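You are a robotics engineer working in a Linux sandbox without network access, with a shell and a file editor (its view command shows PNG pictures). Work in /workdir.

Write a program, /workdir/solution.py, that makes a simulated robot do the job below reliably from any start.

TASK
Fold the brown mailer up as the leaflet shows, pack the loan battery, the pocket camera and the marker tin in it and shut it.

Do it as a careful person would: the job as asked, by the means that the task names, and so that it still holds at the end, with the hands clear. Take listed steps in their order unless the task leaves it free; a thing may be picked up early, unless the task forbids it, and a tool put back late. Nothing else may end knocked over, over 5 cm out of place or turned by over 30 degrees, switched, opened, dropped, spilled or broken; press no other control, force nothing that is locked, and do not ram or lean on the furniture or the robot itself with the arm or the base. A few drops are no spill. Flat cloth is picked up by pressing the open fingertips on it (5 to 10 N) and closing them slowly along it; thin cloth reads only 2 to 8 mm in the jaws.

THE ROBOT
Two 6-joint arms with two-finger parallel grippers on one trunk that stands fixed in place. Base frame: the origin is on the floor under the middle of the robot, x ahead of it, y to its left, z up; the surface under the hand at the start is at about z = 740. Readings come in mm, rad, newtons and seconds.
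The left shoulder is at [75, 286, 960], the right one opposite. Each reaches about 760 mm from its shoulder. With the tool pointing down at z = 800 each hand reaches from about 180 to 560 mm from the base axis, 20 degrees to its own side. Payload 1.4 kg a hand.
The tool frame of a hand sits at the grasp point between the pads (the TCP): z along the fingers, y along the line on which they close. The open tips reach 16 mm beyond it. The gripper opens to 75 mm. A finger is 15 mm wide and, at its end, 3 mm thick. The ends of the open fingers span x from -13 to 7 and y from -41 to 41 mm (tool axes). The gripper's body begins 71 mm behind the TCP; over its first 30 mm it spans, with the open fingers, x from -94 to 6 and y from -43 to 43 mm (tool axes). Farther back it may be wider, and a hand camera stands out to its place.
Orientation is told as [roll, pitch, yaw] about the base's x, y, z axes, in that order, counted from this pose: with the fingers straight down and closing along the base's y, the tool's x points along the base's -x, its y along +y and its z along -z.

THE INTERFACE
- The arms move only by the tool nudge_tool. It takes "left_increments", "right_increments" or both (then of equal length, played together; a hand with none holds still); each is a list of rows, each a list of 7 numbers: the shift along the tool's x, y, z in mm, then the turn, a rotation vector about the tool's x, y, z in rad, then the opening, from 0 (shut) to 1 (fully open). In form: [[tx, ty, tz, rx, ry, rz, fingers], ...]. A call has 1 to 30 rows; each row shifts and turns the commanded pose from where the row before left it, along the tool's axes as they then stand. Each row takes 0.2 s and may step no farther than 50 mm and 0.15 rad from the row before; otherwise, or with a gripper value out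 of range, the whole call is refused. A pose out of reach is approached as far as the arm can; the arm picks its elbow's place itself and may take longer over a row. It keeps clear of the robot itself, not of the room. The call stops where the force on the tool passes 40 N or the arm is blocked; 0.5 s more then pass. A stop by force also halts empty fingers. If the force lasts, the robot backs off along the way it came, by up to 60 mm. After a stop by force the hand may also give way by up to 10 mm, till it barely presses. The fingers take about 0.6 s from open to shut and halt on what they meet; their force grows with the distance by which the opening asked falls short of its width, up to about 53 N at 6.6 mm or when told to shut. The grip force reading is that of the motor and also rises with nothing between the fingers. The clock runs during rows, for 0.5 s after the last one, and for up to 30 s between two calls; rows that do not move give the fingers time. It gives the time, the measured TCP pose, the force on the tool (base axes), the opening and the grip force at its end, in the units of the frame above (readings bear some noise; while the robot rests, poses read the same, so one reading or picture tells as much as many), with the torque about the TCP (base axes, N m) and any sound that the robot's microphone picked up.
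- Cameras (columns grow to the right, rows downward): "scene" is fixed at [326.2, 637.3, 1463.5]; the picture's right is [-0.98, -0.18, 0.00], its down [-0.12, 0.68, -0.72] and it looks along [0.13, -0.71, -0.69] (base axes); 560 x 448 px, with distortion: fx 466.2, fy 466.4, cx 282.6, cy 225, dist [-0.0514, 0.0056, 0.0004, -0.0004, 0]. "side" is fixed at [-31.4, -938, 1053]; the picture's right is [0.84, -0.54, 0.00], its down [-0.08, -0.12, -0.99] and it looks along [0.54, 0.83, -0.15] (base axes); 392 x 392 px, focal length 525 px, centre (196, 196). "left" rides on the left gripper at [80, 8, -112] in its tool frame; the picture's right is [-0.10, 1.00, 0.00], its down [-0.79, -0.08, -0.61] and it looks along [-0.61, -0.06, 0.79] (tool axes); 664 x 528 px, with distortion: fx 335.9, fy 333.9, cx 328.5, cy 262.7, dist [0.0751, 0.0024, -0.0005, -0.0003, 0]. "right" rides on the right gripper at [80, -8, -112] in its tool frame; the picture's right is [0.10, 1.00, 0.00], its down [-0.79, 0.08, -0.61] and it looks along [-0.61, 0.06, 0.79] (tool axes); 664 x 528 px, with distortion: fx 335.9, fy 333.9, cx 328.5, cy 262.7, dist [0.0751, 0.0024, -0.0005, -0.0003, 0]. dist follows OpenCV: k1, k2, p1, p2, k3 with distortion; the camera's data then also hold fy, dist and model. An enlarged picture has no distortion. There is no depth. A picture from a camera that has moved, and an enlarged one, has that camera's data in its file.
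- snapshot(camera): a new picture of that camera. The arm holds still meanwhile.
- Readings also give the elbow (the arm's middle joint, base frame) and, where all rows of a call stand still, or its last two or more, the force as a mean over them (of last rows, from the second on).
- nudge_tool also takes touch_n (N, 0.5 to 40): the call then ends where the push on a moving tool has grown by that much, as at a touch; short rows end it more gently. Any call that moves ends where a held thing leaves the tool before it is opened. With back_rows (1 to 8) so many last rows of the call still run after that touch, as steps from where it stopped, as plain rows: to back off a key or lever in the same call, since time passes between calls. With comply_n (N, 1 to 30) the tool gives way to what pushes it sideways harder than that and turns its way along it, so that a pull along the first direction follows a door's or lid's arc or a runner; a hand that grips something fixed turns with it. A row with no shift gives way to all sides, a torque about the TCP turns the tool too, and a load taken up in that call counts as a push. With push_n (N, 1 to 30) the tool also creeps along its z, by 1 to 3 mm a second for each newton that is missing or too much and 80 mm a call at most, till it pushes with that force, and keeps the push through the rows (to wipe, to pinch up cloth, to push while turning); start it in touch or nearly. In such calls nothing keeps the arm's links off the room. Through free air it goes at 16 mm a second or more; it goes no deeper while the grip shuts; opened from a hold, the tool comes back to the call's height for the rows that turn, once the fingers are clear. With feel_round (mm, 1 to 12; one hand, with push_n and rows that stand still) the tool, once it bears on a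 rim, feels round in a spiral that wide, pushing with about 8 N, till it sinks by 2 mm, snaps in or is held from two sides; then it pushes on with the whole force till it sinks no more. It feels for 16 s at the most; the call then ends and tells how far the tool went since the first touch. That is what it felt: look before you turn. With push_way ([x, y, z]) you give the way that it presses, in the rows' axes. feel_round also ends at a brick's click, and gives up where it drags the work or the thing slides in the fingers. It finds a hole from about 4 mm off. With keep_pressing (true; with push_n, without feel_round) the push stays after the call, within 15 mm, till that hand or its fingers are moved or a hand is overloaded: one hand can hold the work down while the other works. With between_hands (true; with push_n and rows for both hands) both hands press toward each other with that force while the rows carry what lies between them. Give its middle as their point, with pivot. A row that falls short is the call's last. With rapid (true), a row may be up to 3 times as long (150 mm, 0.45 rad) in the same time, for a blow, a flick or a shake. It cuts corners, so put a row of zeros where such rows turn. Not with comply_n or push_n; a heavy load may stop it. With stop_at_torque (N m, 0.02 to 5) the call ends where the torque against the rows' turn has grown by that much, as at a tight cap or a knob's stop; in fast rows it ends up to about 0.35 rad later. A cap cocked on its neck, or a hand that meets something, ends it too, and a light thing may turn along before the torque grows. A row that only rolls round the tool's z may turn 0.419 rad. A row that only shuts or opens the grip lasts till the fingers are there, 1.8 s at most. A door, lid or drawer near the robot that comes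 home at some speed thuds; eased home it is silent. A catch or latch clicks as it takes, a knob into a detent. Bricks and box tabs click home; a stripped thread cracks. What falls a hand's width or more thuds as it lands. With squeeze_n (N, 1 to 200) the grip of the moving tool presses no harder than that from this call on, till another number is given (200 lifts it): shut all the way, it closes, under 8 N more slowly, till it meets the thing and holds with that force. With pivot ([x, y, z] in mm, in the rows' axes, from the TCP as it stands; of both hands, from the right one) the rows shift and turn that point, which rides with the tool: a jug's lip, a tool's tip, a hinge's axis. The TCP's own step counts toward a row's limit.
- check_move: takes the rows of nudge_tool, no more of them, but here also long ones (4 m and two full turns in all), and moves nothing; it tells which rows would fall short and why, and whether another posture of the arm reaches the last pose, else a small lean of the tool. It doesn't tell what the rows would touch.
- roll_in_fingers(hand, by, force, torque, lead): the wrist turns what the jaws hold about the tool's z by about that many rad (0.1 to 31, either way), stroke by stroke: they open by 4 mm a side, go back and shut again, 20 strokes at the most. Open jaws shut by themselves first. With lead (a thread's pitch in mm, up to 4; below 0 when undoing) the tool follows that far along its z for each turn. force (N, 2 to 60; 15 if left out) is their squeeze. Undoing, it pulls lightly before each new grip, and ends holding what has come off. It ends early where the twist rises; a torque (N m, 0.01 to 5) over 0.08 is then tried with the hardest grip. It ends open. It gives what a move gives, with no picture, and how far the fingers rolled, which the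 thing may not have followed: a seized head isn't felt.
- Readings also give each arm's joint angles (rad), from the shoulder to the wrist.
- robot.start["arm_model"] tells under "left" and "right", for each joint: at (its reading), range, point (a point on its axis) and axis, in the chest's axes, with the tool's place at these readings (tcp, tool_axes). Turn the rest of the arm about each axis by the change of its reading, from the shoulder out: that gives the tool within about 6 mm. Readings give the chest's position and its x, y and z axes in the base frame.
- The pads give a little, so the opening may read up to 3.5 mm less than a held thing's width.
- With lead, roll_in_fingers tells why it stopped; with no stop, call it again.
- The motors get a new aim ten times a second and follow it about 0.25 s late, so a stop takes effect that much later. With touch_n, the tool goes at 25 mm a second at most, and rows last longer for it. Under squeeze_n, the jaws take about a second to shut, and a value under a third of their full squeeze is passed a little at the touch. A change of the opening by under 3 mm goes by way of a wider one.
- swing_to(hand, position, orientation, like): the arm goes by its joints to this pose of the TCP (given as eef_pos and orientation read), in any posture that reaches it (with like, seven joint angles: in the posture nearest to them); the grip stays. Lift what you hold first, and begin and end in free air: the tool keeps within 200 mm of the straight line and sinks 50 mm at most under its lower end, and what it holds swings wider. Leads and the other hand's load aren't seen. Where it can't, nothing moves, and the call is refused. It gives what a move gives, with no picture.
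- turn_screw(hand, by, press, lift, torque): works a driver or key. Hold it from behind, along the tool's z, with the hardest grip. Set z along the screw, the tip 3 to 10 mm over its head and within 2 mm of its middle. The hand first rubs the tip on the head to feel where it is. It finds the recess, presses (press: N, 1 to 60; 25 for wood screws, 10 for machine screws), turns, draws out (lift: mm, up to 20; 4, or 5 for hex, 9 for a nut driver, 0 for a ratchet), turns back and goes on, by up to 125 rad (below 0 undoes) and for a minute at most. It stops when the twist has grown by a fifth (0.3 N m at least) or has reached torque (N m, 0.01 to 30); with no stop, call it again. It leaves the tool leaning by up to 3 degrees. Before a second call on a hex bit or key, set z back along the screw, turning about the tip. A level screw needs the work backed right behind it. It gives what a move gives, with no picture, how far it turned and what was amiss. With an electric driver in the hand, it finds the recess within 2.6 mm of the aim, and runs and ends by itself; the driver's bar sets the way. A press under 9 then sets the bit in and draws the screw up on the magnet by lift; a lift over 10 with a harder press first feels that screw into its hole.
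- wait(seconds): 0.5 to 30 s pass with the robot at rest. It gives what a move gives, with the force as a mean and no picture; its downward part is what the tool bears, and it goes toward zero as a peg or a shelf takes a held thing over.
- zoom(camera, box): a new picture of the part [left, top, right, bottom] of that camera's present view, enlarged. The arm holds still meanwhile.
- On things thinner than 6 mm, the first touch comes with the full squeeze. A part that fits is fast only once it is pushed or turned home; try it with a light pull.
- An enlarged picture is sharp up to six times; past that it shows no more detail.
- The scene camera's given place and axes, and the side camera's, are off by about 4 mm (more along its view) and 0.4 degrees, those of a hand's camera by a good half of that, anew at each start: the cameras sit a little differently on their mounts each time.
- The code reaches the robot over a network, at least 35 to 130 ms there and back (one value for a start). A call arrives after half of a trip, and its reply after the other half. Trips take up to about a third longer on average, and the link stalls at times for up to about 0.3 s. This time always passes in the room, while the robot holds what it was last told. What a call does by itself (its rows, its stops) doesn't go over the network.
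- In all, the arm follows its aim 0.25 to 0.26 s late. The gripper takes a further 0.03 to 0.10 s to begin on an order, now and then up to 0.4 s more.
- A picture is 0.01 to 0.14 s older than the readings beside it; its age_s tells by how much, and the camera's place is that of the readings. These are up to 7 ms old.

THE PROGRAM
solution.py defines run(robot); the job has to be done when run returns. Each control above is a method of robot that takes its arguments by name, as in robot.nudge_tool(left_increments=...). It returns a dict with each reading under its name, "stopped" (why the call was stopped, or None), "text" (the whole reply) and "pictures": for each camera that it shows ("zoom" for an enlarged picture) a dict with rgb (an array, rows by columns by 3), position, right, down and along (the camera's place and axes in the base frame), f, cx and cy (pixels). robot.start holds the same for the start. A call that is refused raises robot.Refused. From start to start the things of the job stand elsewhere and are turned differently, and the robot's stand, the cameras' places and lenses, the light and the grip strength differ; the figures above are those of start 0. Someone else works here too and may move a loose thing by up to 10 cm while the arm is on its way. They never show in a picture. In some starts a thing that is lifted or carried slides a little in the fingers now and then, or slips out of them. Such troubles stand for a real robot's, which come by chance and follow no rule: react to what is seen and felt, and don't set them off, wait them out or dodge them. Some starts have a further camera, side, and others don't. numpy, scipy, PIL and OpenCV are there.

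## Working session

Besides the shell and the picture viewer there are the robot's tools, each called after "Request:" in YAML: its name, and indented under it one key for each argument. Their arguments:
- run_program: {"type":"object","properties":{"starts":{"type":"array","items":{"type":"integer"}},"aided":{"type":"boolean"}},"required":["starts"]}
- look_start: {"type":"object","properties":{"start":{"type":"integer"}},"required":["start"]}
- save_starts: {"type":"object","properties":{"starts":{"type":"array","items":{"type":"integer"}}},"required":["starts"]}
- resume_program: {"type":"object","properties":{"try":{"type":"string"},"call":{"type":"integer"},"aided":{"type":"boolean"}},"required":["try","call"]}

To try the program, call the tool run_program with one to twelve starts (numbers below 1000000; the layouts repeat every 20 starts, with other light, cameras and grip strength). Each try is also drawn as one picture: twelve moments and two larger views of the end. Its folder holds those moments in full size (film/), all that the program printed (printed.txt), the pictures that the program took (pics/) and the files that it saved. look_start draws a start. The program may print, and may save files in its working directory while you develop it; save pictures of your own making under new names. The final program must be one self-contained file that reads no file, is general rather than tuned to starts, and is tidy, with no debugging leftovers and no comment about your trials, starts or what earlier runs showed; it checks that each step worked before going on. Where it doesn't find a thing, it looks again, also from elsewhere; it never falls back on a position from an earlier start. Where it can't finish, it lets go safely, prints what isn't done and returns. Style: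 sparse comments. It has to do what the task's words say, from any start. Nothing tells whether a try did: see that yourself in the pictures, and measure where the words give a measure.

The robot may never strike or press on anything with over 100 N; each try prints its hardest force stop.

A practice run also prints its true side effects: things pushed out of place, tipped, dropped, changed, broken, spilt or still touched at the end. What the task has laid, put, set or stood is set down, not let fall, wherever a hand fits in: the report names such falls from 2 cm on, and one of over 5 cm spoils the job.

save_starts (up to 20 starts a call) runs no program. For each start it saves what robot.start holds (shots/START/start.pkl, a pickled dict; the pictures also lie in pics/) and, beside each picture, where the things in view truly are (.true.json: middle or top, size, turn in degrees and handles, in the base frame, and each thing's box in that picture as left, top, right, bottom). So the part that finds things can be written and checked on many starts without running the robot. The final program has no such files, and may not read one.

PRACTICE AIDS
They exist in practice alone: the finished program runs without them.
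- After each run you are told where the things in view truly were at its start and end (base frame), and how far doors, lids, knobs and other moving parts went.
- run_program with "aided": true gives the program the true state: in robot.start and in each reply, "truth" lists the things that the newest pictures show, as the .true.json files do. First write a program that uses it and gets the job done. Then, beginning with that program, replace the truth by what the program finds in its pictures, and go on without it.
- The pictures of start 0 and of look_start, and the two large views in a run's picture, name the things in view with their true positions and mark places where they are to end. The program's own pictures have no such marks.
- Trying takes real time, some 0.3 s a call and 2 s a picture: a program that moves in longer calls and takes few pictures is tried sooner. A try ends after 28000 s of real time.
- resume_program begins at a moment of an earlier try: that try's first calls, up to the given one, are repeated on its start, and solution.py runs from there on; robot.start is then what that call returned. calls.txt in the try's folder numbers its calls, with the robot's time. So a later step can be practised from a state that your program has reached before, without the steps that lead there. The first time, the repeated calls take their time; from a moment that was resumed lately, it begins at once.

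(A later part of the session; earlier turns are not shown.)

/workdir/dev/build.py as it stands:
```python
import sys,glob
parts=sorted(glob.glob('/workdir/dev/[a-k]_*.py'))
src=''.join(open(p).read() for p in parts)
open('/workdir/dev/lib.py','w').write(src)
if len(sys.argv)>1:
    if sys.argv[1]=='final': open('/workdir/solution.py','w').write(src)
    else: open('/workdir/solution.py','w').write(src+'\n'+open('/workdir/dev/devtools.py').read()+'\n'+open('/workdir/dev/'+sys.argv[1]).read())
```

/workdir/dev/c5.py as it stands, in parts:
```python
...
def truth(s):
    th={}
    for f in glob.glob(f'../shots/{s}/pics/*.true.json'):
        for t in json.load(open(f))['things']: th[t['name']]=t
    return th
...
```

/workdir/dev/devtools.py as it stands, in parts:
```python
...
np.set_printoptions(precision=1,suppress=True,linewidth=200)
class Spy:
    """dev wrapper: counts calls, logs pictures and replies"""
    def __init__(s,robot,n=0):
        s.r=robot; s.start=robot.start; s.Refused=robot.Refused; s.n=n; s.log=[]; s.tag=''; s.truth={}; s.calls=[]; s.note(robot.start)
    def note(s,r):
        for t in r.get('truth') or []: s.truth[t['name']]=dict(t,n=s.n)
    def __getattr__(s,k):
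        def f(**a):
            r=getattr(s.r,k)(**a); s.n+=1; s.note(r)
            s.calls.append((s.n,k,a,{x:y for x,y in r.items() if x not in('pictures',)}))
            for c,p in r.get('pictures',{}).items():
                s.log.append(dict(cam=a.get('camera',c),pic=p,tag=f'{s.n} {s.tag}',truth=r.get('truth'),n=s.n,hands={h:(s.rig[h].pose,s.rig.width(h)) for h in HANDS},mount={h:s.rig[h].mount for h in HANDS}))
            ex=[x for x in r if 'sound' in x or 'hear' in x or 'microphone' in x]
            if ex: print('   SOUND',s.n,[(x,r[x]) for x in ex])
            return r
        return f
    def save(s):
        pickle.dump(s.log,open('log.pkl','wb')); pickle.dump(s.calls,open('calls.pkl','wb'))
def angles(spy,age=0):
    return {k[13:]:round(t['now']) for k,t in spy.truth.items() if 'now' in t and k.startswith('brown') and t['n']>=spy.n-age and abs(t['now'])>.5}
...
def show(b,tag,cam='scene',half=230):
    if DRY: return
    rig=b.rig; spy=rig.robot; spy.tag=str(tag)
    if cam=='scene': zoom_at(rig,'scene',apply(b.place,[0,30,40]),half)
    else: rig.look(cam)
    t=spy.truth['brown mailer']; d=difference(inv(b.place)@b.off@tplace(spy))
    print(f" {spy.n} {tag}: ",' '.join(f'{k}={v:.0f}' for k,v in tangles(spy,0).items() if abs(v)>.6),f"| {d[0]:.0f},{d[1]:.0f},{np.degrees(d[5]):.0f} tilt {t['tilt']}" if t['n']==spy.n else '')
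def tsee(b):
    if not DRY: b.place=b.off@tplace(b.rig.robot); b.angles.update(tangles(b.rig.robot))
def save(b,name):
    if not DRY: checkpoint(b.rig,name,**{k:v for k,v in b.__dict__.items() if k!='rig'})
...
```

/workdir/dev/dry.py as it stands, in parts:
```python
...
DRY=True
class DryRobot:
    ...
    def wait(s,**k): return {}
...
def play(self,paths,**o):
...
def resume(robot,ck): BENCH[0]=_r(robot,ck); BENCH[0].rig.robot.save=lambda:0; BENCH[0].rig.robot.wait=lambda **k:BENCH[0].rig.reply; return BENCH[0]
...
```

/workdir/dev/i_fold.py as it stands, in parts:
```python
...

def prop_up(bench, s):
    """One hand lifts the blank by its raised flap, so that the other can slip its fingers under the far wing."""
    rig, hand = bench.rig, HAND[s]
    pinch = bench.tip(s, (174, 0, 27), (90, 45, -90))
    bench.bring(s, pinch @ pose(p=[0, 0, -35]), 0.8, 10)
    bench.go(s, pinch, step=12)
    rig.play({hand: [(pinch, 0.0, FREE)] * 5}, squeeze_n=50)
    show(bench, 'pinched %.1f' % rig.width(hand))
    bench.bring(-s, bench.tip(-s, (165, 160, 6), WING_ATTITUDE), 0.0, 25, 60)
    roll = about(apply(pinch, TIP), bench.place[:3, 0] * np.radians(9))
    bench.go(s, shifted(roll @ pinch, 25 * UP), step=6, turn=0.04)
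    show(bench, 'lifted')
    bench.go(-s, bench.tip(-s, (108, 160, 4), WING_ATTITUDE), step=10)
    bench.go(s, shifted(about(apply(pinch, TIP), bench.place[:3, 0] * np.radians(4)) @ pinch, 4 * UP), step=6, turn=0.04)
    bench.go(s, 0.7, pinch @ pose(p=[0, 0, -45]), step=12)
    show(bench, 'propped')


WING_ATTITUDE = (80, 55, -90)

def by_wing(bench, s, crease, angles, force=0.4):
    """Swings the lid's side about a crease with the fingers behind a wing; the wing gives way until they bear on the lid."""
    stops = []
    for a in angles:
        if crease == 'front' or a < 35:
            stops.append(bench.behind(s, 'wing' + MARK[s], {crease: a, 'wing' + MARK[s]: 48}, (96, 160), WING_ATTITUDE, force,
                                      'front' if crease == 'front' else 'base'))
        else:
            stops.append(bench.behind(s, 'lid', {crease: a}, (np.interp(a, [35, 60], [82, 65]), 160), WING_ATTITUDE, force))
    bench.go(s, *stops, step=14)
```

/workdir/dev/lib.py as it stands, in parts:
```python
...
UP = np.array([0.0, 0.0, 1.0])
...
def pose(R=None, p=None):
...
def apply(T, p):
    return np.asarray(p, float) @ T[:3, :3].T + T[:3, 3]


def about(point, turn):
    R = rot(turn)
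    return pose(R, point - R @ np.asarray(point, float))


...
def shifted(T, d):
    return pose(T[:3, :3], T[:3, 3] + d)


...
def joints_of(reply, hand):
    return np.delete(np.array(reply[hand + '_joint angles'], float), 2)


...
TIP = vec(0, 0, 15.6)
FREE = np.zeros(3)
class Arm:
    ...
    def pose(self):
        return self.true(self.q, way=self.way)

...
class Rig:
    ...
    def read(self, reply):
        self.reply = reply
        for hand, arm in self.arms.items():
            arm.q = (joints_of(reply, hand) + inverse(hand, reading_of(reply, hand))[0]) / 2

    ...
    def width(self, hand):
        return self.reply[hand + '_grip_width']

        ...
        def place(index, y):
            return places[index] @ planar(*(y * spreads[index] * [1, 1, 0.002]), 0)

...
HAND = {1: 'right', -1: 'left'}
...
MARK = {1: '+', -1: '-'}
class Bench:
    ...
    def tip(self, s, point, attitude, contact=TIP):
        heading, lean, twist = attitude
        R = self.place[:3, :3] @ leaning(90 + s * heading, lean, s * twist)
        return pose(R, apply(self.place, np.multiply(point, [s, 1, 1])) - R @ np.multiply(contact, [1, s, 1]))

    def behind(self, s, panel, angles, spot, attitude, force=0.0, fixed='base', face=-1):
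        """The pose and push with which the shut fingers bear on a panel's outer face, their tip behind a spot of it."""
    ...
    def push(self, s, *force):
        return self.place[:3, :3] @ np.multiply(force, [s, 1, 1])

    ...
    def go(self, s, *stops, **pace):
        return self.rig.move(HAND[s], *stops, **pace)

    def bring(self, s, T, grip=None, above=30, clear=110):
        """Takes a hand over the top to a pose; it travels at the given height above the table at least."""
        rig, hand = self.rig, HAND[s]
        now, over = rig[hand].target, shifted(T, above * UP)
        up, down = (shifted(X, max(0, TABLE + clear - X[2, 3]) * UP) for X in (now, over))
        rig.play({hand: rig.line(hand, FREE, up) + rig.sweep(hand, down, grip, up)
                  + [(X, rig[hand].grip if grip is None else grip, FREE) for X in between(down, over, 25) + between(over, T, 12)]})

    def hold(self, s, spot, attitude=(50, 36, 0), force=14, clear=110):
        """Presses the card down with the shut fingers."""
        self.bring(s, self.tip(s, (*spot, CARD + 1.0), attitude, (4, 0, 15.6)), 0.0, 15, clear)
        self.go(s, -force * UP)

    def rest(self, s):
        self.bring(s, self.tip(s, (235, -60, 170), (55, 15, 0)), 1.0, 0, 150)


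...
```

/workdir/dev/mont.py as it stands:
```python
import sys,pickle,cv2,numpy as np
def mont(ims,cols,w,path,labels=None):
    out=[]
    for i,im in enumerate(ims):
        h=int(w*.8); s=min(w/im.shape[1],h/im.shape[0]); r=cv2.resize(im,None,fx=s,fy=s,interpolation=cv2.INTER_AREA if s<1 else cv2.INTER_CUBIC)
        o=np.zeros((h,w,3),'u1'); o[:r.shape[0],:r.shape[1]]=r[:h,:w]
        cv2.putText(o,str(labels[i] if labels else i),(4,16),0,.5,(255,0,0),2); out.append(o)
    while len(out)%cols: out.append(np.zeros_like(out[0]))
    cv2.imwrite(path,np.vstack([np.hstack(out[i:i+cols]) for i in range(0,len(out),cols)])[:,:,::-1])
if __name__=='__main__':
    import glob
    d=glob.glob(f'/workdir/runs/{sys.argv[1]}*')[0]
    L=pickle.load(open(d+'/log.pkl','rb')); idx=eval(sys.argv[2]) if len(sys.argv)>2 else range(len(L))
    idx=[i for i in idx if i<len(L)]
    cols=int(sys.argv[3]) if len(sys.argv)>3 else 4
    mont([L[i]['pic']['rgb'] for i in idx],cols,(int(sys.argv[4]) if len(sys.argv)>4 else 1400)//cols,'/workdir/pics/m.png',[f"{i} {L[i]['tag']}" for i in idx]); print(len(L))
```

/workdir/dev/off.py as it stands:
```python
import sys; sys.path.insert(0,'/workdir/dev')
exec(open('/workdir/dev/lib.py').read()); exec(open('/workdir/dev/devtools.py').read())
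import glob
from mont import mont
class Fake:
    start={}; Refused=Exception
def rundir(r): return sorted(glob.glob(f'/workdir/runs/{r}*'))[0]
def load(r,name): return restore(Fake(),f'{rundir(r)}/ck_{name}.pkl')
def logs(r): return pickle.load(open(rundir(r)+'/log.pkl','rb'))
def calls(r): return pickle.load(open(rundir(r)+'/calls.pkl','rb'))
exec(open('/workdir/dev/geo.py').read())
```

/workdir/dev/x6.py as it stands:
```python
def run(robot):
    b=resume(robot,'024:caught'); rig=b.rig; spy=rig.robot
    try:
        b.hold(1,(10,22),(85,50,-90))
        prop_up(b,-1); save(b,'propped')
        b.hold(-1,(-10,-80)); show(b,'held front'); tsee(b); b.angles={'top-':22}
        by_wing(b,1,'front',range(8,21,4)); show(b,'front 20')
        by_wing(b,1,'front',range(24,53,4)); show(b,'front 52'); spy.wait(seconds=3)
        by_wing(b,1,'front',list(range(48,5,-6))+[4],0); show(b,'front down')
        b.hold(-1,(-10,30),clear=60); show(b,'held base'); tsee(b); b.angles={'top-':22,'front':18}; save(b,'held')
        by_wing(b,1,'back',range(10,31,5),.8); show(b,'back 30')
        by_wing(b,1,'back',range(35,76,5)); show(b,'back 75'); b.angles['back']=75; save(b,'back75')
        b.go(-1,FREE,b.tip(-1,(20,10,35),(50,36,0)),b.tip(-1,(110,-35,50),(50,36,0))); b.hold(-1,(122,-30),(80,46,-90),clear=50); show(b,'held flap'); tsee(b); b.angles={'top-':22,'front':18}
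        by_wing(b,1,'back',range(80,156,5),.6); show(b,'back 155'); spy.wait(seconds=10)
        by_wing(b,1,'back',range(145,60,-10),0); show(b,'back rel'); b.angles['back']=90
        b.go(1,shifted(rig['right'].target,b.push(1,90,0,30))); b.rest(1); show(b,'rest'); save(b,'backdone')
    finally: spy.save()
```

Request:
resume_program:
  try: "024_start7"
  call: 82
  aided: true

```text
start 7: the program ran to its end; ended at 235 s after 42 calls; force stops 1, the hardest at 40 N; side effects: kit box left side is still touched; picture: runs/025_start7/film.png
truly, at the start (base frame, mm): brown mailer middle [395.0, -2.0, 741.0], turned -111.0 degrees; loan battery middle [515.0, 233.0, 753.0], turned 94.0 degrees; brown mailer inside top [398.0, -3.0, 742.0], turned -111.0 degrees; pocket camera middle [550.0, -244.0, 754.0], turned 24.0 degrees; marker tin middle [474.0, -214.0, 752.0], turned -76.0 degrees; marker block middle [359.0, -495.0, 752.0], turned 82.0 degrees; brown mailer front wall middle [323.0, 26.0, 741.0], turned to 0.0 degrees (shut 90.0, open 0.0); brown mailer left front ear middle [366.0, 133.0, 741.0], turned to -0.0 degrees (shut 90.0, open 0.0); marker block middle [359.0, -595.0, 752.0], turned 6.0 degrees; brown mailer right front ear middle [283.0, -82.0, 741.0], turned to -0.0 degrees (shut 90.0, open 0.0); marker block middle [414.0, -395.0, 752.0], turned 96.0 degrees; brown mailer left outer wall middle [439.0, 112.0, 741.0], turned to -0.0 degrees (shut 90.0, open 0.0); brown mailer left wall top middle [449.0, 138.0, 741.0], turned to -0.0 degrees (shut 90.0, open 0.0); brown mailer left inner wall middle [459.0, 164.0, 741.0], turned to 0.0 degrees (shut 90.0, open 0.0); marker block middle [359.0, -695.0, 752.0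], turned -6.0 degrees; brown mailer right outer wall middle [350.0, -115.0, 741.0], turned to -0.0 degrees (shut 90.0, open 0.0)
truly, at the end (base frame, mm): brown mailer middle [377.0, -6.0, 741.0], turned -91.0 degrees; loan battery middle [515.0, 233.0, 753.0], turned 94.0 degrees; brown mailer inside top [381.0, -6.0, 742.0], turned -91.0 degrees; pocket camera middle [270.0, -287.0, 754.0], turned 81.0 degrees; marker tin middle [271.0, -206.0, 752.0], turned -16.0 degrees; brown mailer left outer wall middle [379.0, 116.0, 741.0], turned to -0.1 degrees (shut 90.0, open 0.0); brown mailer left wall top middle [380.0, 145.0, 742.0], turned to 20.6 degrees (shut 90.0, open 0.0); brown mailer left front ear middle [304.0, 111.0, 741.0], turned to 0.0 degrees (shut 90.0, open 0.0); brown mailer left inner wall middle [380.0, 170.0, 752.0], turned to 1.2 degrees (shut 90.0, open 0.0); brown mailer left back ear middle [455.0, 109.0, 741.0], turned to 0.1 degrees (shut 90.0, open 0.0); brown mailer front wall middle [301.0, -4.0, 741.0], turned to 0.1 degrees (shut 90.0, open 0.0); brown mailer back wall middle [454.0, -7.0, 741.0], turned to -0.0 degrees (shut 90.0, open 0.0); brown mailer left lid wing middle [534.0, 98.0, 741.0], turned to 0.0 degrees (shut 90.0, open 0.0); brown mailer right inner wall middle [374.0, -183.0, 742.0], turned to 0.1 degrees (shut 90.0, open 0.0); brown mailer right wall top middle [375.0, -156.0, 742.0], turned to 0.0 degrees (shut 90.0, open 0.0); brown mailer right front ear middle [300.0, -120.0, 741.0], turned to 1.1 degrees (shut 90.0, open 0.0)
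truly, parts that move: brown mailer front wall turns from 90 (shut) to 0 (open) degrees: 0 at the start, 0 to 1 on the way, 0.1 at the end; brown mailer left front ear turns from 90 (shut) to 0 (open) degrees: -0 at the start, -0 to -0 on the way, 0 at the end; brown mailer right front ear turns from 90 (shut) to 0 (open) degrees: -0 at the start, -0 to 1.2 on the way, 1.1 at the end; brown mailer left outer wall turns from 90 (shut) to 0 (open) degrees: -0 at the start, -0.1 to 9.3 on the way, -0.1 at the end; brown mailer left wall top turns from 90 (shut) to 0 (open) degrees: -0 at the start, -0.2 to 47.3 on the way, 20.6 at the end; brown mailer left inner wall turns from 90 (shut) to 0 (open) degrees: 0 at the start, -0.2 to 14.9 on the way, 1.2 at the end; brown mailer right outer wall turns from 90 (shut) to 0 (open) degrees: -0 at the start, -0.1 to 0.8 on the way, 0.7 at the end; brown mailer right inner wall turns from 90 (shut) to 0 (open) degrees: 0.1 at the start, 0.1 to 0.3 on the way, 0.1 at the end
 88 pinched 1.1:  front=1 outer-=4 top-=32 inner-=8 | -0,-0,0 tilt 0
 91 lifted:  outer-=5 top-=32 inner-=6 | -0,1,1 tilt 9
stopped: stopped in row 5 (right hand): the force on the tool passed its limit at 40 N (the readings are from after the stop); the commanded pose is now the measured one
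 95 propped:  outer+=1 wing+=1 outer-=1 top-=21 inner-=1 | 3,-4,1 tilt 0
CK propped 95 t 174.5
 98 held front:  front ear+=1 outer+=1 wing+=1 outer-=1 | 3,-4,1 tilt 0
 100 front 20:  front ear+=1 outer+=1 wing+=1 outer-=1 | 0,0,0 tilt 0
 102 front 52:  front ear+=1 outer+=1 wing+=1 outer-=1 top-=21 inner-=1 | 0,0,0 tilt 0
 105 front down:  front ear+=1 outer+=1 wing+=1 outer-=1 | 0,0,0 tilt 0
 108 held base:  front ear+=1 outer+=1 wing+=1 outer-=1 | 1,0,0 tilt 0
CK held 108 t 199.3
 110 back 30:  front ear+=1 outer+=1 wing+=1 outer-=1 | 0,0,0 tilt 0
 112 back 75:  front ear+=1 outer+=1 wing+=1 outer-=1 | 0,0,0 tilt 0
CK back75 112 t 203.6
 116 held flap:  outer+=1 wing+=1 top-=21 inner-=1 | 0,0,0 tilt 0
 118 back 155:  front ear+=1 outer+=1 top-=21 inner-=1 | 0,0,0 tilt 0
 121 back rel:  outer+=1 wing+=1 top-=21 inner-=1 | 0,0,0 tilt 0
 124 rest:  front ear+=1 top-=21 inner-=1 | 0,0,0 tilt 0
CK backdone 124 t 235.2
```

```bash
cd /workdir/dev; cat > q.py <<'E'
from off import *
r=sys.argv[1]; h=sys.argv[2]; lo,hi=map(int,sys.argv[3:5])
for n,k,a,rep in calls(r):
    if lo<=n<=hi and k in('nudge_tool','wait'): print(n,len(a.get(h+'_increments',[])),rep['time'],rep[h+'_eef_pos'],rep[h+'_contact_force'],rep[h+'_grip_width'],np.round(joints_of(rep,h),2).tolist(),rep['stopped'] and rep['text'][:300])
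E
python3 q.py 025 right 88 93; python3 q.py 024 right 87 92; python3 mont.py 025 "range(3)" 3 1300
```

```text
89 16 167.9 [538.3, -187.8, 753.2] [-0.5, -0.1, -0.1] 0.0 [-0.06, 1.27, 1.03, 0.72, 0.6, 0.22] None
90 0 169.5 [538.4, -187.8, 753.3] [-0.1, -0.1, 0.2] 0.0 [-0.06, 1.27, 1.03, 0.72, 0.6, 0.22] None
92 6 171.0 [539.5, -163.5, 752.0] [-1.7, -0.1, -0.2] 0.0 [-0.02, 1.26, 1.09, 0.61, 0.6, 0.31] time: 171.0
left_eef_pos: [381.2, 182.3, 804.4]
left_orientation: [-0.81, -0.182, -0.066]
left_contact_force: [-0.7, 0.1, 0.0]
left_moment: [0.0, 0.04, -0.03]
left_grip_width: 1.1
left_finger_force: 53.9
left_joint angles: [-0.002, 0.592, 0.0, 2.018, 0.424, 0.752, -0.098]
left_elbow: [225.4, 300.8, 
93 0 172.3 [539.3, -162.7, 752.3] [-0.5, 0.6, -0.1] 0.0 [-0.02, 1.25, 1.09, 0.61, 0.6, 0.31] None
87 20 163.0 [537.3, -186.3, 754.7] [-0.7, 0.6, 1.4] 0.0 [-0.06, 1.26, 1.05, 0.71, 0.6, 0.22] None
88 0 164.5 [537.4, -186.3, 754.9] [-0.4, 0.0, 0.5] 0.0 [-0.06, 1.26, 1.05, 0.71, 0.6, 0.22] None
90 6 166.3 [539.1, -137.8, 750.3] [-0.4, 0.0, 0.5] 0.0 [0.04, 1.24, 1.12, 0.52, 0.62, 0.39] None
91 0 167.7 [539.1, -137.7, 750.5] [1.4, -1.0, -0.2] 0.0 [0.04, 1.24, 1.12, 0.52, 0.62, 0.39] None
92 0 169.9 [539.1, -137.6, 750.5] [0.0, -0.1, -0.7] 0.0 [0.04, 1.24, 1.12, 0.52, 0.62, 0.39] None
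14
```

View /workdir/pics/m.png

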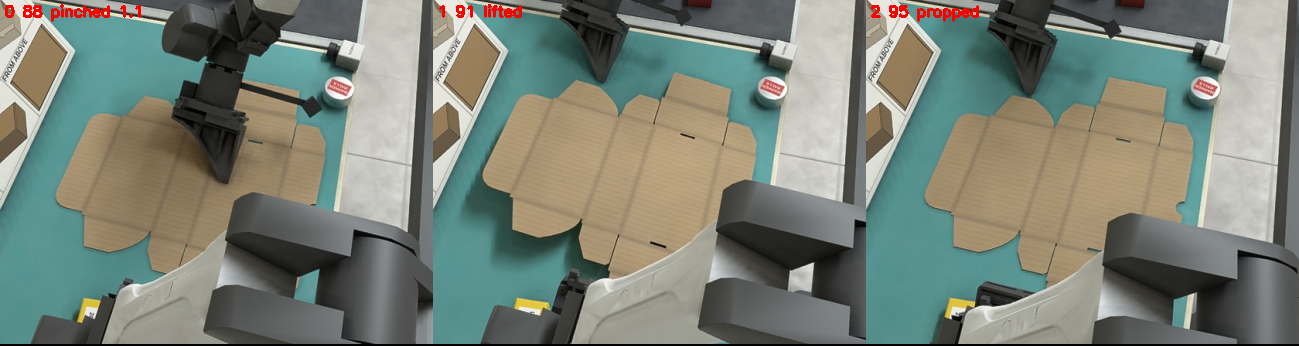

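```bash
cd /workdir/dev; python3 - <<'E'
s=open('i_fold.py').read()
s=s.replace("(165, 160, 6)","(165, 160, 9)").replace("(108, 160, 4)","(108, 160, 7)").replace("np.radians(9))","np.radians(11))").replace("25 * UP), step=6","30 * UP), step=6")
open('i_fold.py','w').write(s)
s=open('x6.py').read()
s=s.replace("        b.hold(1,(10,22)","        rig['right'].error[14]-=2.5; rig['left'].error[14]-=.6\n        b.hold(1,(10,22)")
s=s.replace("list(range(48,5,-6))+[4]","list(range(48,5,-6))")
open('x6.py','w').write(s)
s=open('devtools.py').read()
s=s.replace("""if ex: print(""","""if r.get('stopped') and STRICT: s.save(); raise SystemExit('STOP at %d %s'%(s.n,r['stopped']))
            if ex: print(""").replace("class Spy:","STRICT=False\nclass Spy:")
open('devtools.py','w').write(s)
E
python3 build.py x6.py
```

```text
(no output)
```

Request:
resume_program:
  try: "024_start7"
  call: 82
  aided: true

```text
start 7: the program ran to its end; ended at 236 s after 42 calls; force stops 0; side effects: kit box left side is still touched; picture: runs/026_start7/film.png
truly, at the start (base frame, mm): brown mailer middle [395.0, -2.0, 741.0], turned -111.0 degrees; loan battery middle [515.0, 233.0, 753.0], turned 94.0 degrees; brown mailer inside top [398.0, -3.0, 742.0], turned -111.0 degrees; pocket camera middle [550.0, -244.0, 754.0], turned 24.0 degrees; marker tin middle [474.0, -214.0, 752.0], turned -76.0 degrees; marker block middle [359.0, -495.0, 752.0], turned 82.0 degrees; brown mailer front wall middle [323.0, 26.0, 741.0], turned to 0.0 degrees (shut 90.0, open 0.0); brown mailer left front ear middle [366.0, 133.0, 741.0], turned to -0.0 degrees (shut 90.0, open 0.0); marker block middle [359.0, -595.0, 752.0], turned 6.0 degrees; brown mailer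 right front ear middle [283.0, -82.0, 741.0], turned to -0.0 degrees (shut 90.0, open 0.0); marker block middle [414.0, -395.0, 752.0], turned 96.0 degrees; brown mailer left outer wall middle [439.0, 112.0, 741.0], turned to -0.0 degrees (shut 90.0, open 0.0); brown mailer left wall top middle [449.0, 138.0, 741.0], turned to -0.0 degrees (shut 90.0, open 0.0); brown mailer left inner wall middle [459.0, 164.0, 741.0], turned to 0.0 degrees (shut 90.0, open 0.0); marker block middle [359.0, -695.0, 752.0], turned -6.0 degrees; brown mailer right outer wall middle [350.0, -115.0, 741.0], turned to -0.0 degrees (shut 90.0, open 0.0)
truly, at the end (base frame, mm): brown mailer middle [384.0, 9.0, 741.0], turned -86.0 degrees; loan battery middle [515.0, 233.0, 753.0], turned 94.0 degrees; brown mailer inside top [388.0, 9.0, 742.0], turned -86.0 degrees; pocket camera middle [270.0, -287.0, 754.0], turned 81.0 degrees; marker tin middle [271.0, -206.0, 752.0], turned -16.0 degrees; brown mailer left outer wall middle [377.0, 131.0, 741.0], turned to -0.1 degrees (shut 90.0, open 0.0); brown mailer left wall top middle [375.0, 159.0, 742.0], turned to 20.4 degrees (shut 90.0, open 0.0); brown mailer left front ear middle [303.0, 120.0, 748.0], turned to 1.2 degrees (shut 90.0, open 0.0); brown mailer left inner wall middle [373.0, 185.0, 752.0], turned to 1.1 degrees (shut 90.0, open 0.0); brown mailer left back ear middle [452.0, 129.0, 741.0], turned to 0.3 degrees (shut 90.0, open 0.0); brown mailer front wall middle [309.0, 4.0, 748.0], turned to 16.7 degrees (shut 90.0, open 0.0); brown mailer back wall middle [461.0, 14.0, 741.0], turned to 0.0 degrees (shut 90.0, open 0.0); brown mailer left lid wing middle [532.0, 125.0, 741.0], turned to 0.3 degrees (shut 90.0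, open 0.0); brown mailer right inner wall middle [396.0, -168.0, 741.0], turned to 0.1 degrees (shut 90.0, open 0.0); brown mailer right wall top middle [394.0, -141.0, 741.0], turned to -0.1 degrees (shut 90.0, open 0.0); brown mailer right front ear middle [318.0, -111.0, 748.0], turned to 1.2 degrees (shut 90.0, open 0.0)
truly, parts that move: brown mailer front wall turns from 90 (shut) to 0 (open) degrees: 0 at the start, 0 to 43.9 on the way, 16.7 at the end; brown mailer left front ear turns from 90 (shut) to 0 (open) degrees: -0 at the start, -0 to 2.7 on the way, 1.2 at the end; brown mailer right front ear turns from 90 (shut) to 0 (open) degrees: -0 at the start, -0 to 1.3 on the way, 1.2 at the end; brown mailer left outer wall turns from 90 (shut) to 0 (open) degrees: -0 at the start, -0.1 to 4.7 on the way, -0.1 at the end; brown mailer left wall top turns from 90 (shut) to 0 (open) degrees: -0 at the start, -0 to 35.8 on the way, 20.4 at the end; brown mailer left inner wall turns from 90 (shut) to 0 (open) degrees: 0 at the start, -0.2 to 8.5 on the way, 1.1 at the end; brown mailer right outer wall turns from 90 (shut) to 0 (open) degrees: -0 at the start, -0 to 0.5 on the way, 0.2 at the end; brown mailer left back ear turns from 90 (shut) to 0 (open) degrees: 0.1 at the start, 0.1 to 0.3 on the way, 0.3 at the end
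 88 pinched 1.2:  front=1 outer-=5 top-=31 inner-=8 | -0,-0,0 tilt 0
 91 lifted:  outer-=5 top-=31 inner-=6 | -0,2,1 tilt 11
 95 propped:  wing+=2 front ear-=1 outer-=2 top-=21 inner-=1 | -3,4,2 tilt 4
CK propped 95 t 175.0
 98 held front:  front=4 back=2 front ear+=1 wing+=5 front ear-=1 | -5,4,2 tilt 4
 100 front 20:  front=17 back=5 front ear+=1 wing+=20 front ear-=1 | -4,-1,3 tilt 17
 102 front 52:  front=44 back=6 lid=2 front ear+=1 wing+=50 front ear-=1 | -4,-13,3 tilt 44
 105 front down:  front=14 front ear+=1 wing+=26 front ear-=1 | -4,0,3 tilt 14
 108 held base:  front=17 back=4 lid=1 front ear+=1 wing+=40 | -6,-1,4 tilt 0
CK held 108 t 199.7
 110 back 30:  front=17 front ear+=1 wing+=34 | 0,0,0 tilt 0
 112 back 75:  front=17 front ear+=1 wing+=34 front ear-=1 | 0,0,0 tilt 0
CK back75 112 t 204.1
 116 held flap:  front=17 wing+=34 front ear-=1 top-=20 inner-=1 | 0,0,0 tilt 0
 118 back 155:  front=17 front ear+=1 front ear-=1 top-=20 inner-=1 | 0,0,0 tilt 0
 121 back rel:  front=17 wing+=34 front ear-=1 top-=20 inner-=1 | 0,0,0 tilt 0
 124 rest:  front=17 front ear+=1 front ear-=1 top-=20 inner-=1 | 0,0,0 tilt 0
CK backdone 124 t 235.7
```

```bash
cd /workdir/dev; python3 - <<'E'
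s=open('i_fold.py').read()
s=s[:s.index("def by_wing")]+'''LID_ATTITUDE = (80, 62, -90)


def by_wing(bench, s, angles):
    """Lifts the plate about the front crease; the wing gives way until the fingers bear near its root."""
    bench.go(s, *[bench.behind(s, 'wing' + MARK[s], {'front': a, 'wing' + MARK[s]: 48}, (96, 160), WING_ATTITUDE, 0.4, 'front')
                  for a in angles], step=14)


def by_lid(bench, s, crease, angles, force=0.5):
    bench.go(s, *[bench.behind(s, 'lid', {crease: a}, (60, 155), LID_ATTITUDE, force, 'front' if crease == 'front' else 'base')
                  for a in angles], step=14)
'''
open('i_fold.py','w').write(s)
E
cat > x6.py <<'E'
def run(robot):
    b=resume(robot,'026:propped'); rig=b.rig; spy=rig.robot
    try:
        b.hold(-1,(-10,-80)); show(b,'held front'); tsee(b); b.angles={'top-':22}
        by_wing(b,1,range(8,21,4)); show(b,'front 20')
        by_lid(b,1,'front',range(26,51,4)); show(b,'front 50'); spy.wait(seconds=3)
        by_lid(b,1,'front',range(45,9,-5),0); show(b,'front down')
        b.hold(-1,(-10,30),clear=60); show(b,'held base'); tsee(b); b.angles={'top-':22,'front':18}; save(b,'held')
        by_lid(b,1,'back',range(25,41,5),.8); show(b,'back 40')
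        by_lid(b,1,'back',range(45,71,5)); show(b,'back 70'); b.angles['back']=70; save(b,'back75')
        b.go(-1,FREE,b.tip(-1,(20,10,35),(50,36,0)),b.tip(-1,(110,-35,50),(50,36,0))); b.hold(-1,(122,-30),(80,46,-90),clear=50); show(b,'held flap'); tsee(b); b.angles={'top-':22,'front':18}
        by_lid(b,1,'back',range(75,156,5),.6); show(b,'back 155'); spy.wait(seconds=10)
        by_lid(b,1,'back',range(145,60,-10),0); show(b,'back rel'); b.angles['back']=90
        b.go(1,shifted(rig['right'].target,b.push(1,110,0,30))); b.rest(1); show(b,'rest'); save(b,'backdone')
    finally: spy.save()
E
python3 build.py x6.py; python3 dry.py x6.py 8
```

```text
4 by_lid 16 r:table=7(body@15)
10 bring<hold 16 l:inner-=8(finger@15)
11 hold 4 l:inner-=8(finger@0)
16 calls 44.800000000000004 s
```

Request:
resume_program:
  try: "026_start7"
  call: 95
  aided: true

```text
start 7: the program ran to its end; ended at 235 s after 29 calls; force stops 0; side effects: kit box left side is still touched; picture: runs/027_start7/film.png
truly, at the start (base frame, mm): brown mailer middle [395.0, -2.0, 741.0], turned -111.0 degrees; loan battery middle [515.0, 233.0, 753.0], turned 94.0 degrees; brown mailer inside top [398.0, -3.0, 742.0], turned -111.0 degrees; pocket camera middle [550.0, -244.0, 754.0], turned 24.0 degrees; marker tin middle [474.0, -214.0, 752.0], turned -76.0 degrees; marker block middle [359.0, -495.0, 752.0], turned 82.0 degrees; brown mailer front wall middle [323.0, 26.0, 741.0], turned to 0.0 degrees (shut 90.0, open 0.0); brown mailer left front ear middle [366.0, 133.0, 741.0], turned to -0.0 degrees (shut 90.0, open 0.0); marker block middle [359.0, -595.0, 752.0], turned 6.0 degrees; brown mailer right front ear middle [283.0, -82.0, 741.0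], turned to -0.0 degrees (shut 90.0, open 0.0); marker block middle [414.0, -395.0, 752.0], turned 96.0 degrees; brown mailer left outer wall middle [439.0, 112.0, 741.0], turned to -0.0 degrees (shut 90.0, open 0.0); brown mailer left wall top middle [449.0, 138.0, 741.0], turned to -0.0 degrees (shut 90.0, open 0.0); brown mailer left inner wall middle [459.0, 164.0, 741.0], turned to 0.0 degrees (shut 90.0, open 0.0); marker block middle [359.0, -695.0, 752.0], turned -6.0 degrees; brown mailer right outer wall middle [350.0, -115.0, 741.0], turned to -0.0 degrees (shut 90.0, open 0.0)
truly, at the end (base frame, mm): brown mailer middle [386.0, 10.0, 741.0], turned -85.0 degrees; loan battery middle [515.0, 233.0, 753.0], turned 94.0 degrees; brown mailer inside top [390.0, 11.0, 742.0], turned -85.0 degrees; pocket camera middle [270.0, -287.0, 754.0], turned 81.0 degrees; marker tin middle [271.0, -206.0, 752.0], turned -16.0 degrees; brown mailer left outer wall middle [376.0, 132.0, 741.0], turned to -0.1 degrees (shut 90.0, open 0.0); brown mailer left wall top middle [373.0, 160.0, 742.0], turned to 20.3 degrees (shut 90.0, open 0.0); brown mailer left front ear middle [301.0, 118.0, 745.0], turned to 1.3 degrees (shut 90.0, open 0.0); brown mailer left inner wall middle [371.0, 185.0, 752.0], turned to 1.1 degrees (shut 90.0, open 0.0); brown mailer left back ear middle [451.0, 132.0, 741.0], turned to 0.0 degrees (shut 90.0, open 0.0); brown mailer front wall middle [310.0, 3.0, 744.0], turned to 7.5 degrees (shut 90.0, open 0.0); brown mailer back wall middle [463.0, 17.0, 741.0], turned to 0.0 degrees (shut 90.0, open 0.0); brown mailer left lid wing middle [531.0, 130.0, 741.0], turned to 0.0 degrees (shut 90.0, open 0.0); brown mailer right inner wall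 middle [402.0, -167.0, 741.0], turned to 0.1 degrees (shut 90.0, open 0.0); brown mailer right wall top middle [400.0, -140.0, 741.0], turned to -0.1 degrees (shut 90.0, open 0.0); brown mailer right front ear middle [322.0, -111.0, 745.0], turned to 1.2 degrees (shut 90.0, open 0.0)
truly, parts that move: brown mailer front wall turns from 90 (shut) to 0 (open) degrees: 0 at the start, 0 to 23.1 on the way, 7.5 at the end; brown mailer left front ear turns from 90 (shut) to 0 (open) degrees: -0 at the start, -0 to 2.7 on the way, 1.3 at the end; brown mailer right front ear turns from 90 (shut) to 0 (open) degrees: -0 at the start, -0 to 1.3 on the way, 1.2 at the end; brown mailer left outer wall turns from 90 (shut) to 0 (open) degrees: -0 at the start, -0.1 to 4.7 on the way, -0.1 at the end; brown mailer left wall top turns from 90 (shut) to 0 (open) degrees: -0 at the start, -0 to 35.8 on the way, 20.3 at the end; brown mailer left inner wall turns from 90 (shut) to 0 (open) degrees: 0 at the start, -0.2 to 8.5 on the way, 1.1 at the end; brown mailer right outer wall turns from 90 (shut) to 0 (open) degrees: -0 at the start, -0 to 0.4 on the way, 0.2 at the end; brown mailer left back ear turns from 90 (shut) to 0 (open) degrees: 0.1 at the start, 0 to 0.1 on the way, 0 at the end
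 98 held front:  front=4 back=2 front ear+=1 wing+=5 front ear-=1 | -5,4,2 tilt 4
 100 front 20:  front=16 back=5 front ear+=1 wing+=25 front ear-=1 | -4,-1,3 tilt 17
 102 front 50:  front=9 lid=1 front ear+=1 wing+=68 front ear-=1 top-=20 | -8,1,5 tilt 9
 105 front down:  front=1 back=-2 tuck=1 front ear+=1 wing+=18 front ear-=1 | -8,1,5 tilt 1
 108 held base:  front=8 tuck=1 front ear+=1 wing+=19 | -7,1,5 tilt 0
CK held 108 t 199.4
 110 back 40:  front=8 tuck=1 front ear+=1 wing+=35 | 0,0,0 tilt 0
 112 back 70:  front=8 front ear+=1 wing+=35 front ear-=1 | 0,0,0 tilt 0
CK back75 112 t 202.8
 116 held flap:  front=8 wing+=35 front ear-=1 top-=20 inner-=1 | 0,0,0 tilt 0
 118 back 155:  front=8 front ear+=1 front ear-=1 top-=20 inner-=1 | 0,0,0 tilt 0
 121 back rel:  front=8 wing+=35 front ear-=1 top-=20 inner-=1 | 0,0,0 tilt 0
 124 rest:  front=8 front ear+=1 front ear-=1 top-=20 inner-=1 | 0,0,0 tilt 0
CK backdone 124 t 235.1
```

```bash
cd /workdir/dev; python3 - <<'E'
s=open('i_fold.py').read()
s=s[:s.index("def prop_up")]+'''LID_ATTITUDE = (78, 76, -90)


def prop_up(bench, s):
    """One hand tilts the blank by its raised flap, so that the other can slip its fingers under the lid."""
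    rig, hand = bench.rig, HAND[s]
    pinch = bench.tip(s, (174, 0, 27), (90, 45, -90))

    def tilted(angle, lift):
        return shifted(about(apply(pinch, TIP), bench.place[:3, 0] * np.radians(angle)) @ pinch, lift * UP)
    bench.bring(s, pinch @ pose(p=[0, 0, -35]), 0.8, 10)
    bench.go(s, pinch, step=12)
    rig.play({hand: [(pinch, 0.0, FREE)] * 5}, squeeze_n=50)
    show(bench, 'pinched %.1f' % rig.width(hand))
    bench.bring(-s, bench.tip(-s, (150, 150, 32), LID_ATTITUDE), 0.0, 25, 60)
    bench.go(s, tilted(22, 50), step=6, turn=0.04)
    show(bench, 'lifted')
    bench.go(-s, bench.tip(-s, (55, 155, 32), LID_ATTITUDE), step=12)
    bench.go(s, tilted(10, 12), step=6, turn=0.04)
    bench.go(s, 0.7, tilted(10, 12) @ pose(p=[0, 0, -45]), step=12)
    show(bench, 'propped')


def by_lid(bench, s, crease, angles, force=0.5):
    bench.go(s, *[bench.behind(s, 'lid', {crease: a}, (55, 155), LID_ATTITUDE, force, 'front' if crease == 'front' else 'base')
                  for a in angles], step=14)
'''
open('i_fold.py','w').write(s)
E
cat > x6.py <<'E'
def run(robot):
    b=resume(robot,'024:caught'); rig=b.rig; spy=rig.robot
    try:
        rig['right'].error[14]-=2.5; rig['left'].error[14]-=.6
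        b.hold(1,(10,22),(85,50,-90))
        prop_up(b,-1); save(b,'propped')
        b.hold(-1,(-10,-80)); show(b,'held front'); tsee(b); b.angles={'top-':22}
        by_lid(b,1,'front',range(18,51,4)); show(b,'front 50'); spy.wait(seconds=3)
        by_lid(b,1,'front',range(45,14,-5),0); show(b,'front down')
        if not DRY and spy.truth['brown mailer']['tilt']<8: return
        b.hold(-1,(-10,30),clear=60); show(b,'held base'); tsee(b); b.angles={'top-':22,'front':18}; save(b,'held')
        by_lid(b,1,'back',range(35,71,5)); show(b,'back 70'); b.angles['back']=70; save(b,'back75')
        b.go(-1,FREE,b.tip(-1,(20,10,35),(50,36,0)),b.tip(-1,(110,-35,50),(50,36,0))); b.hold(-1,(122,-30),(80,46,-90),clear=50); show(b,'held flap'); tsee(b); b.angles={'top-':22,'front':18}
        by_lid(b,1,'back',range(75,156,5),.6); show(b,'back 155'); spy.wait(seconds=10)
        by_lid(b,1,'back',range(145,60,-10),0); show(b,'back rel'); b.angles['back']=90
        b.go(1,shifted(rig['right'].target,b.push(1,110,0,30))); b.rest(1); show(b,'rest'); save(b,'backdone')
    finally: spy.save()
E
python3 build.py x6.py; python3 dry.py x6.py 8
```

```text
18 bring<hold 16 l:inner-=8(finger@15)
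19 hold 4 l:inner-=8(finger@0)
24 calls 66.2 s
```

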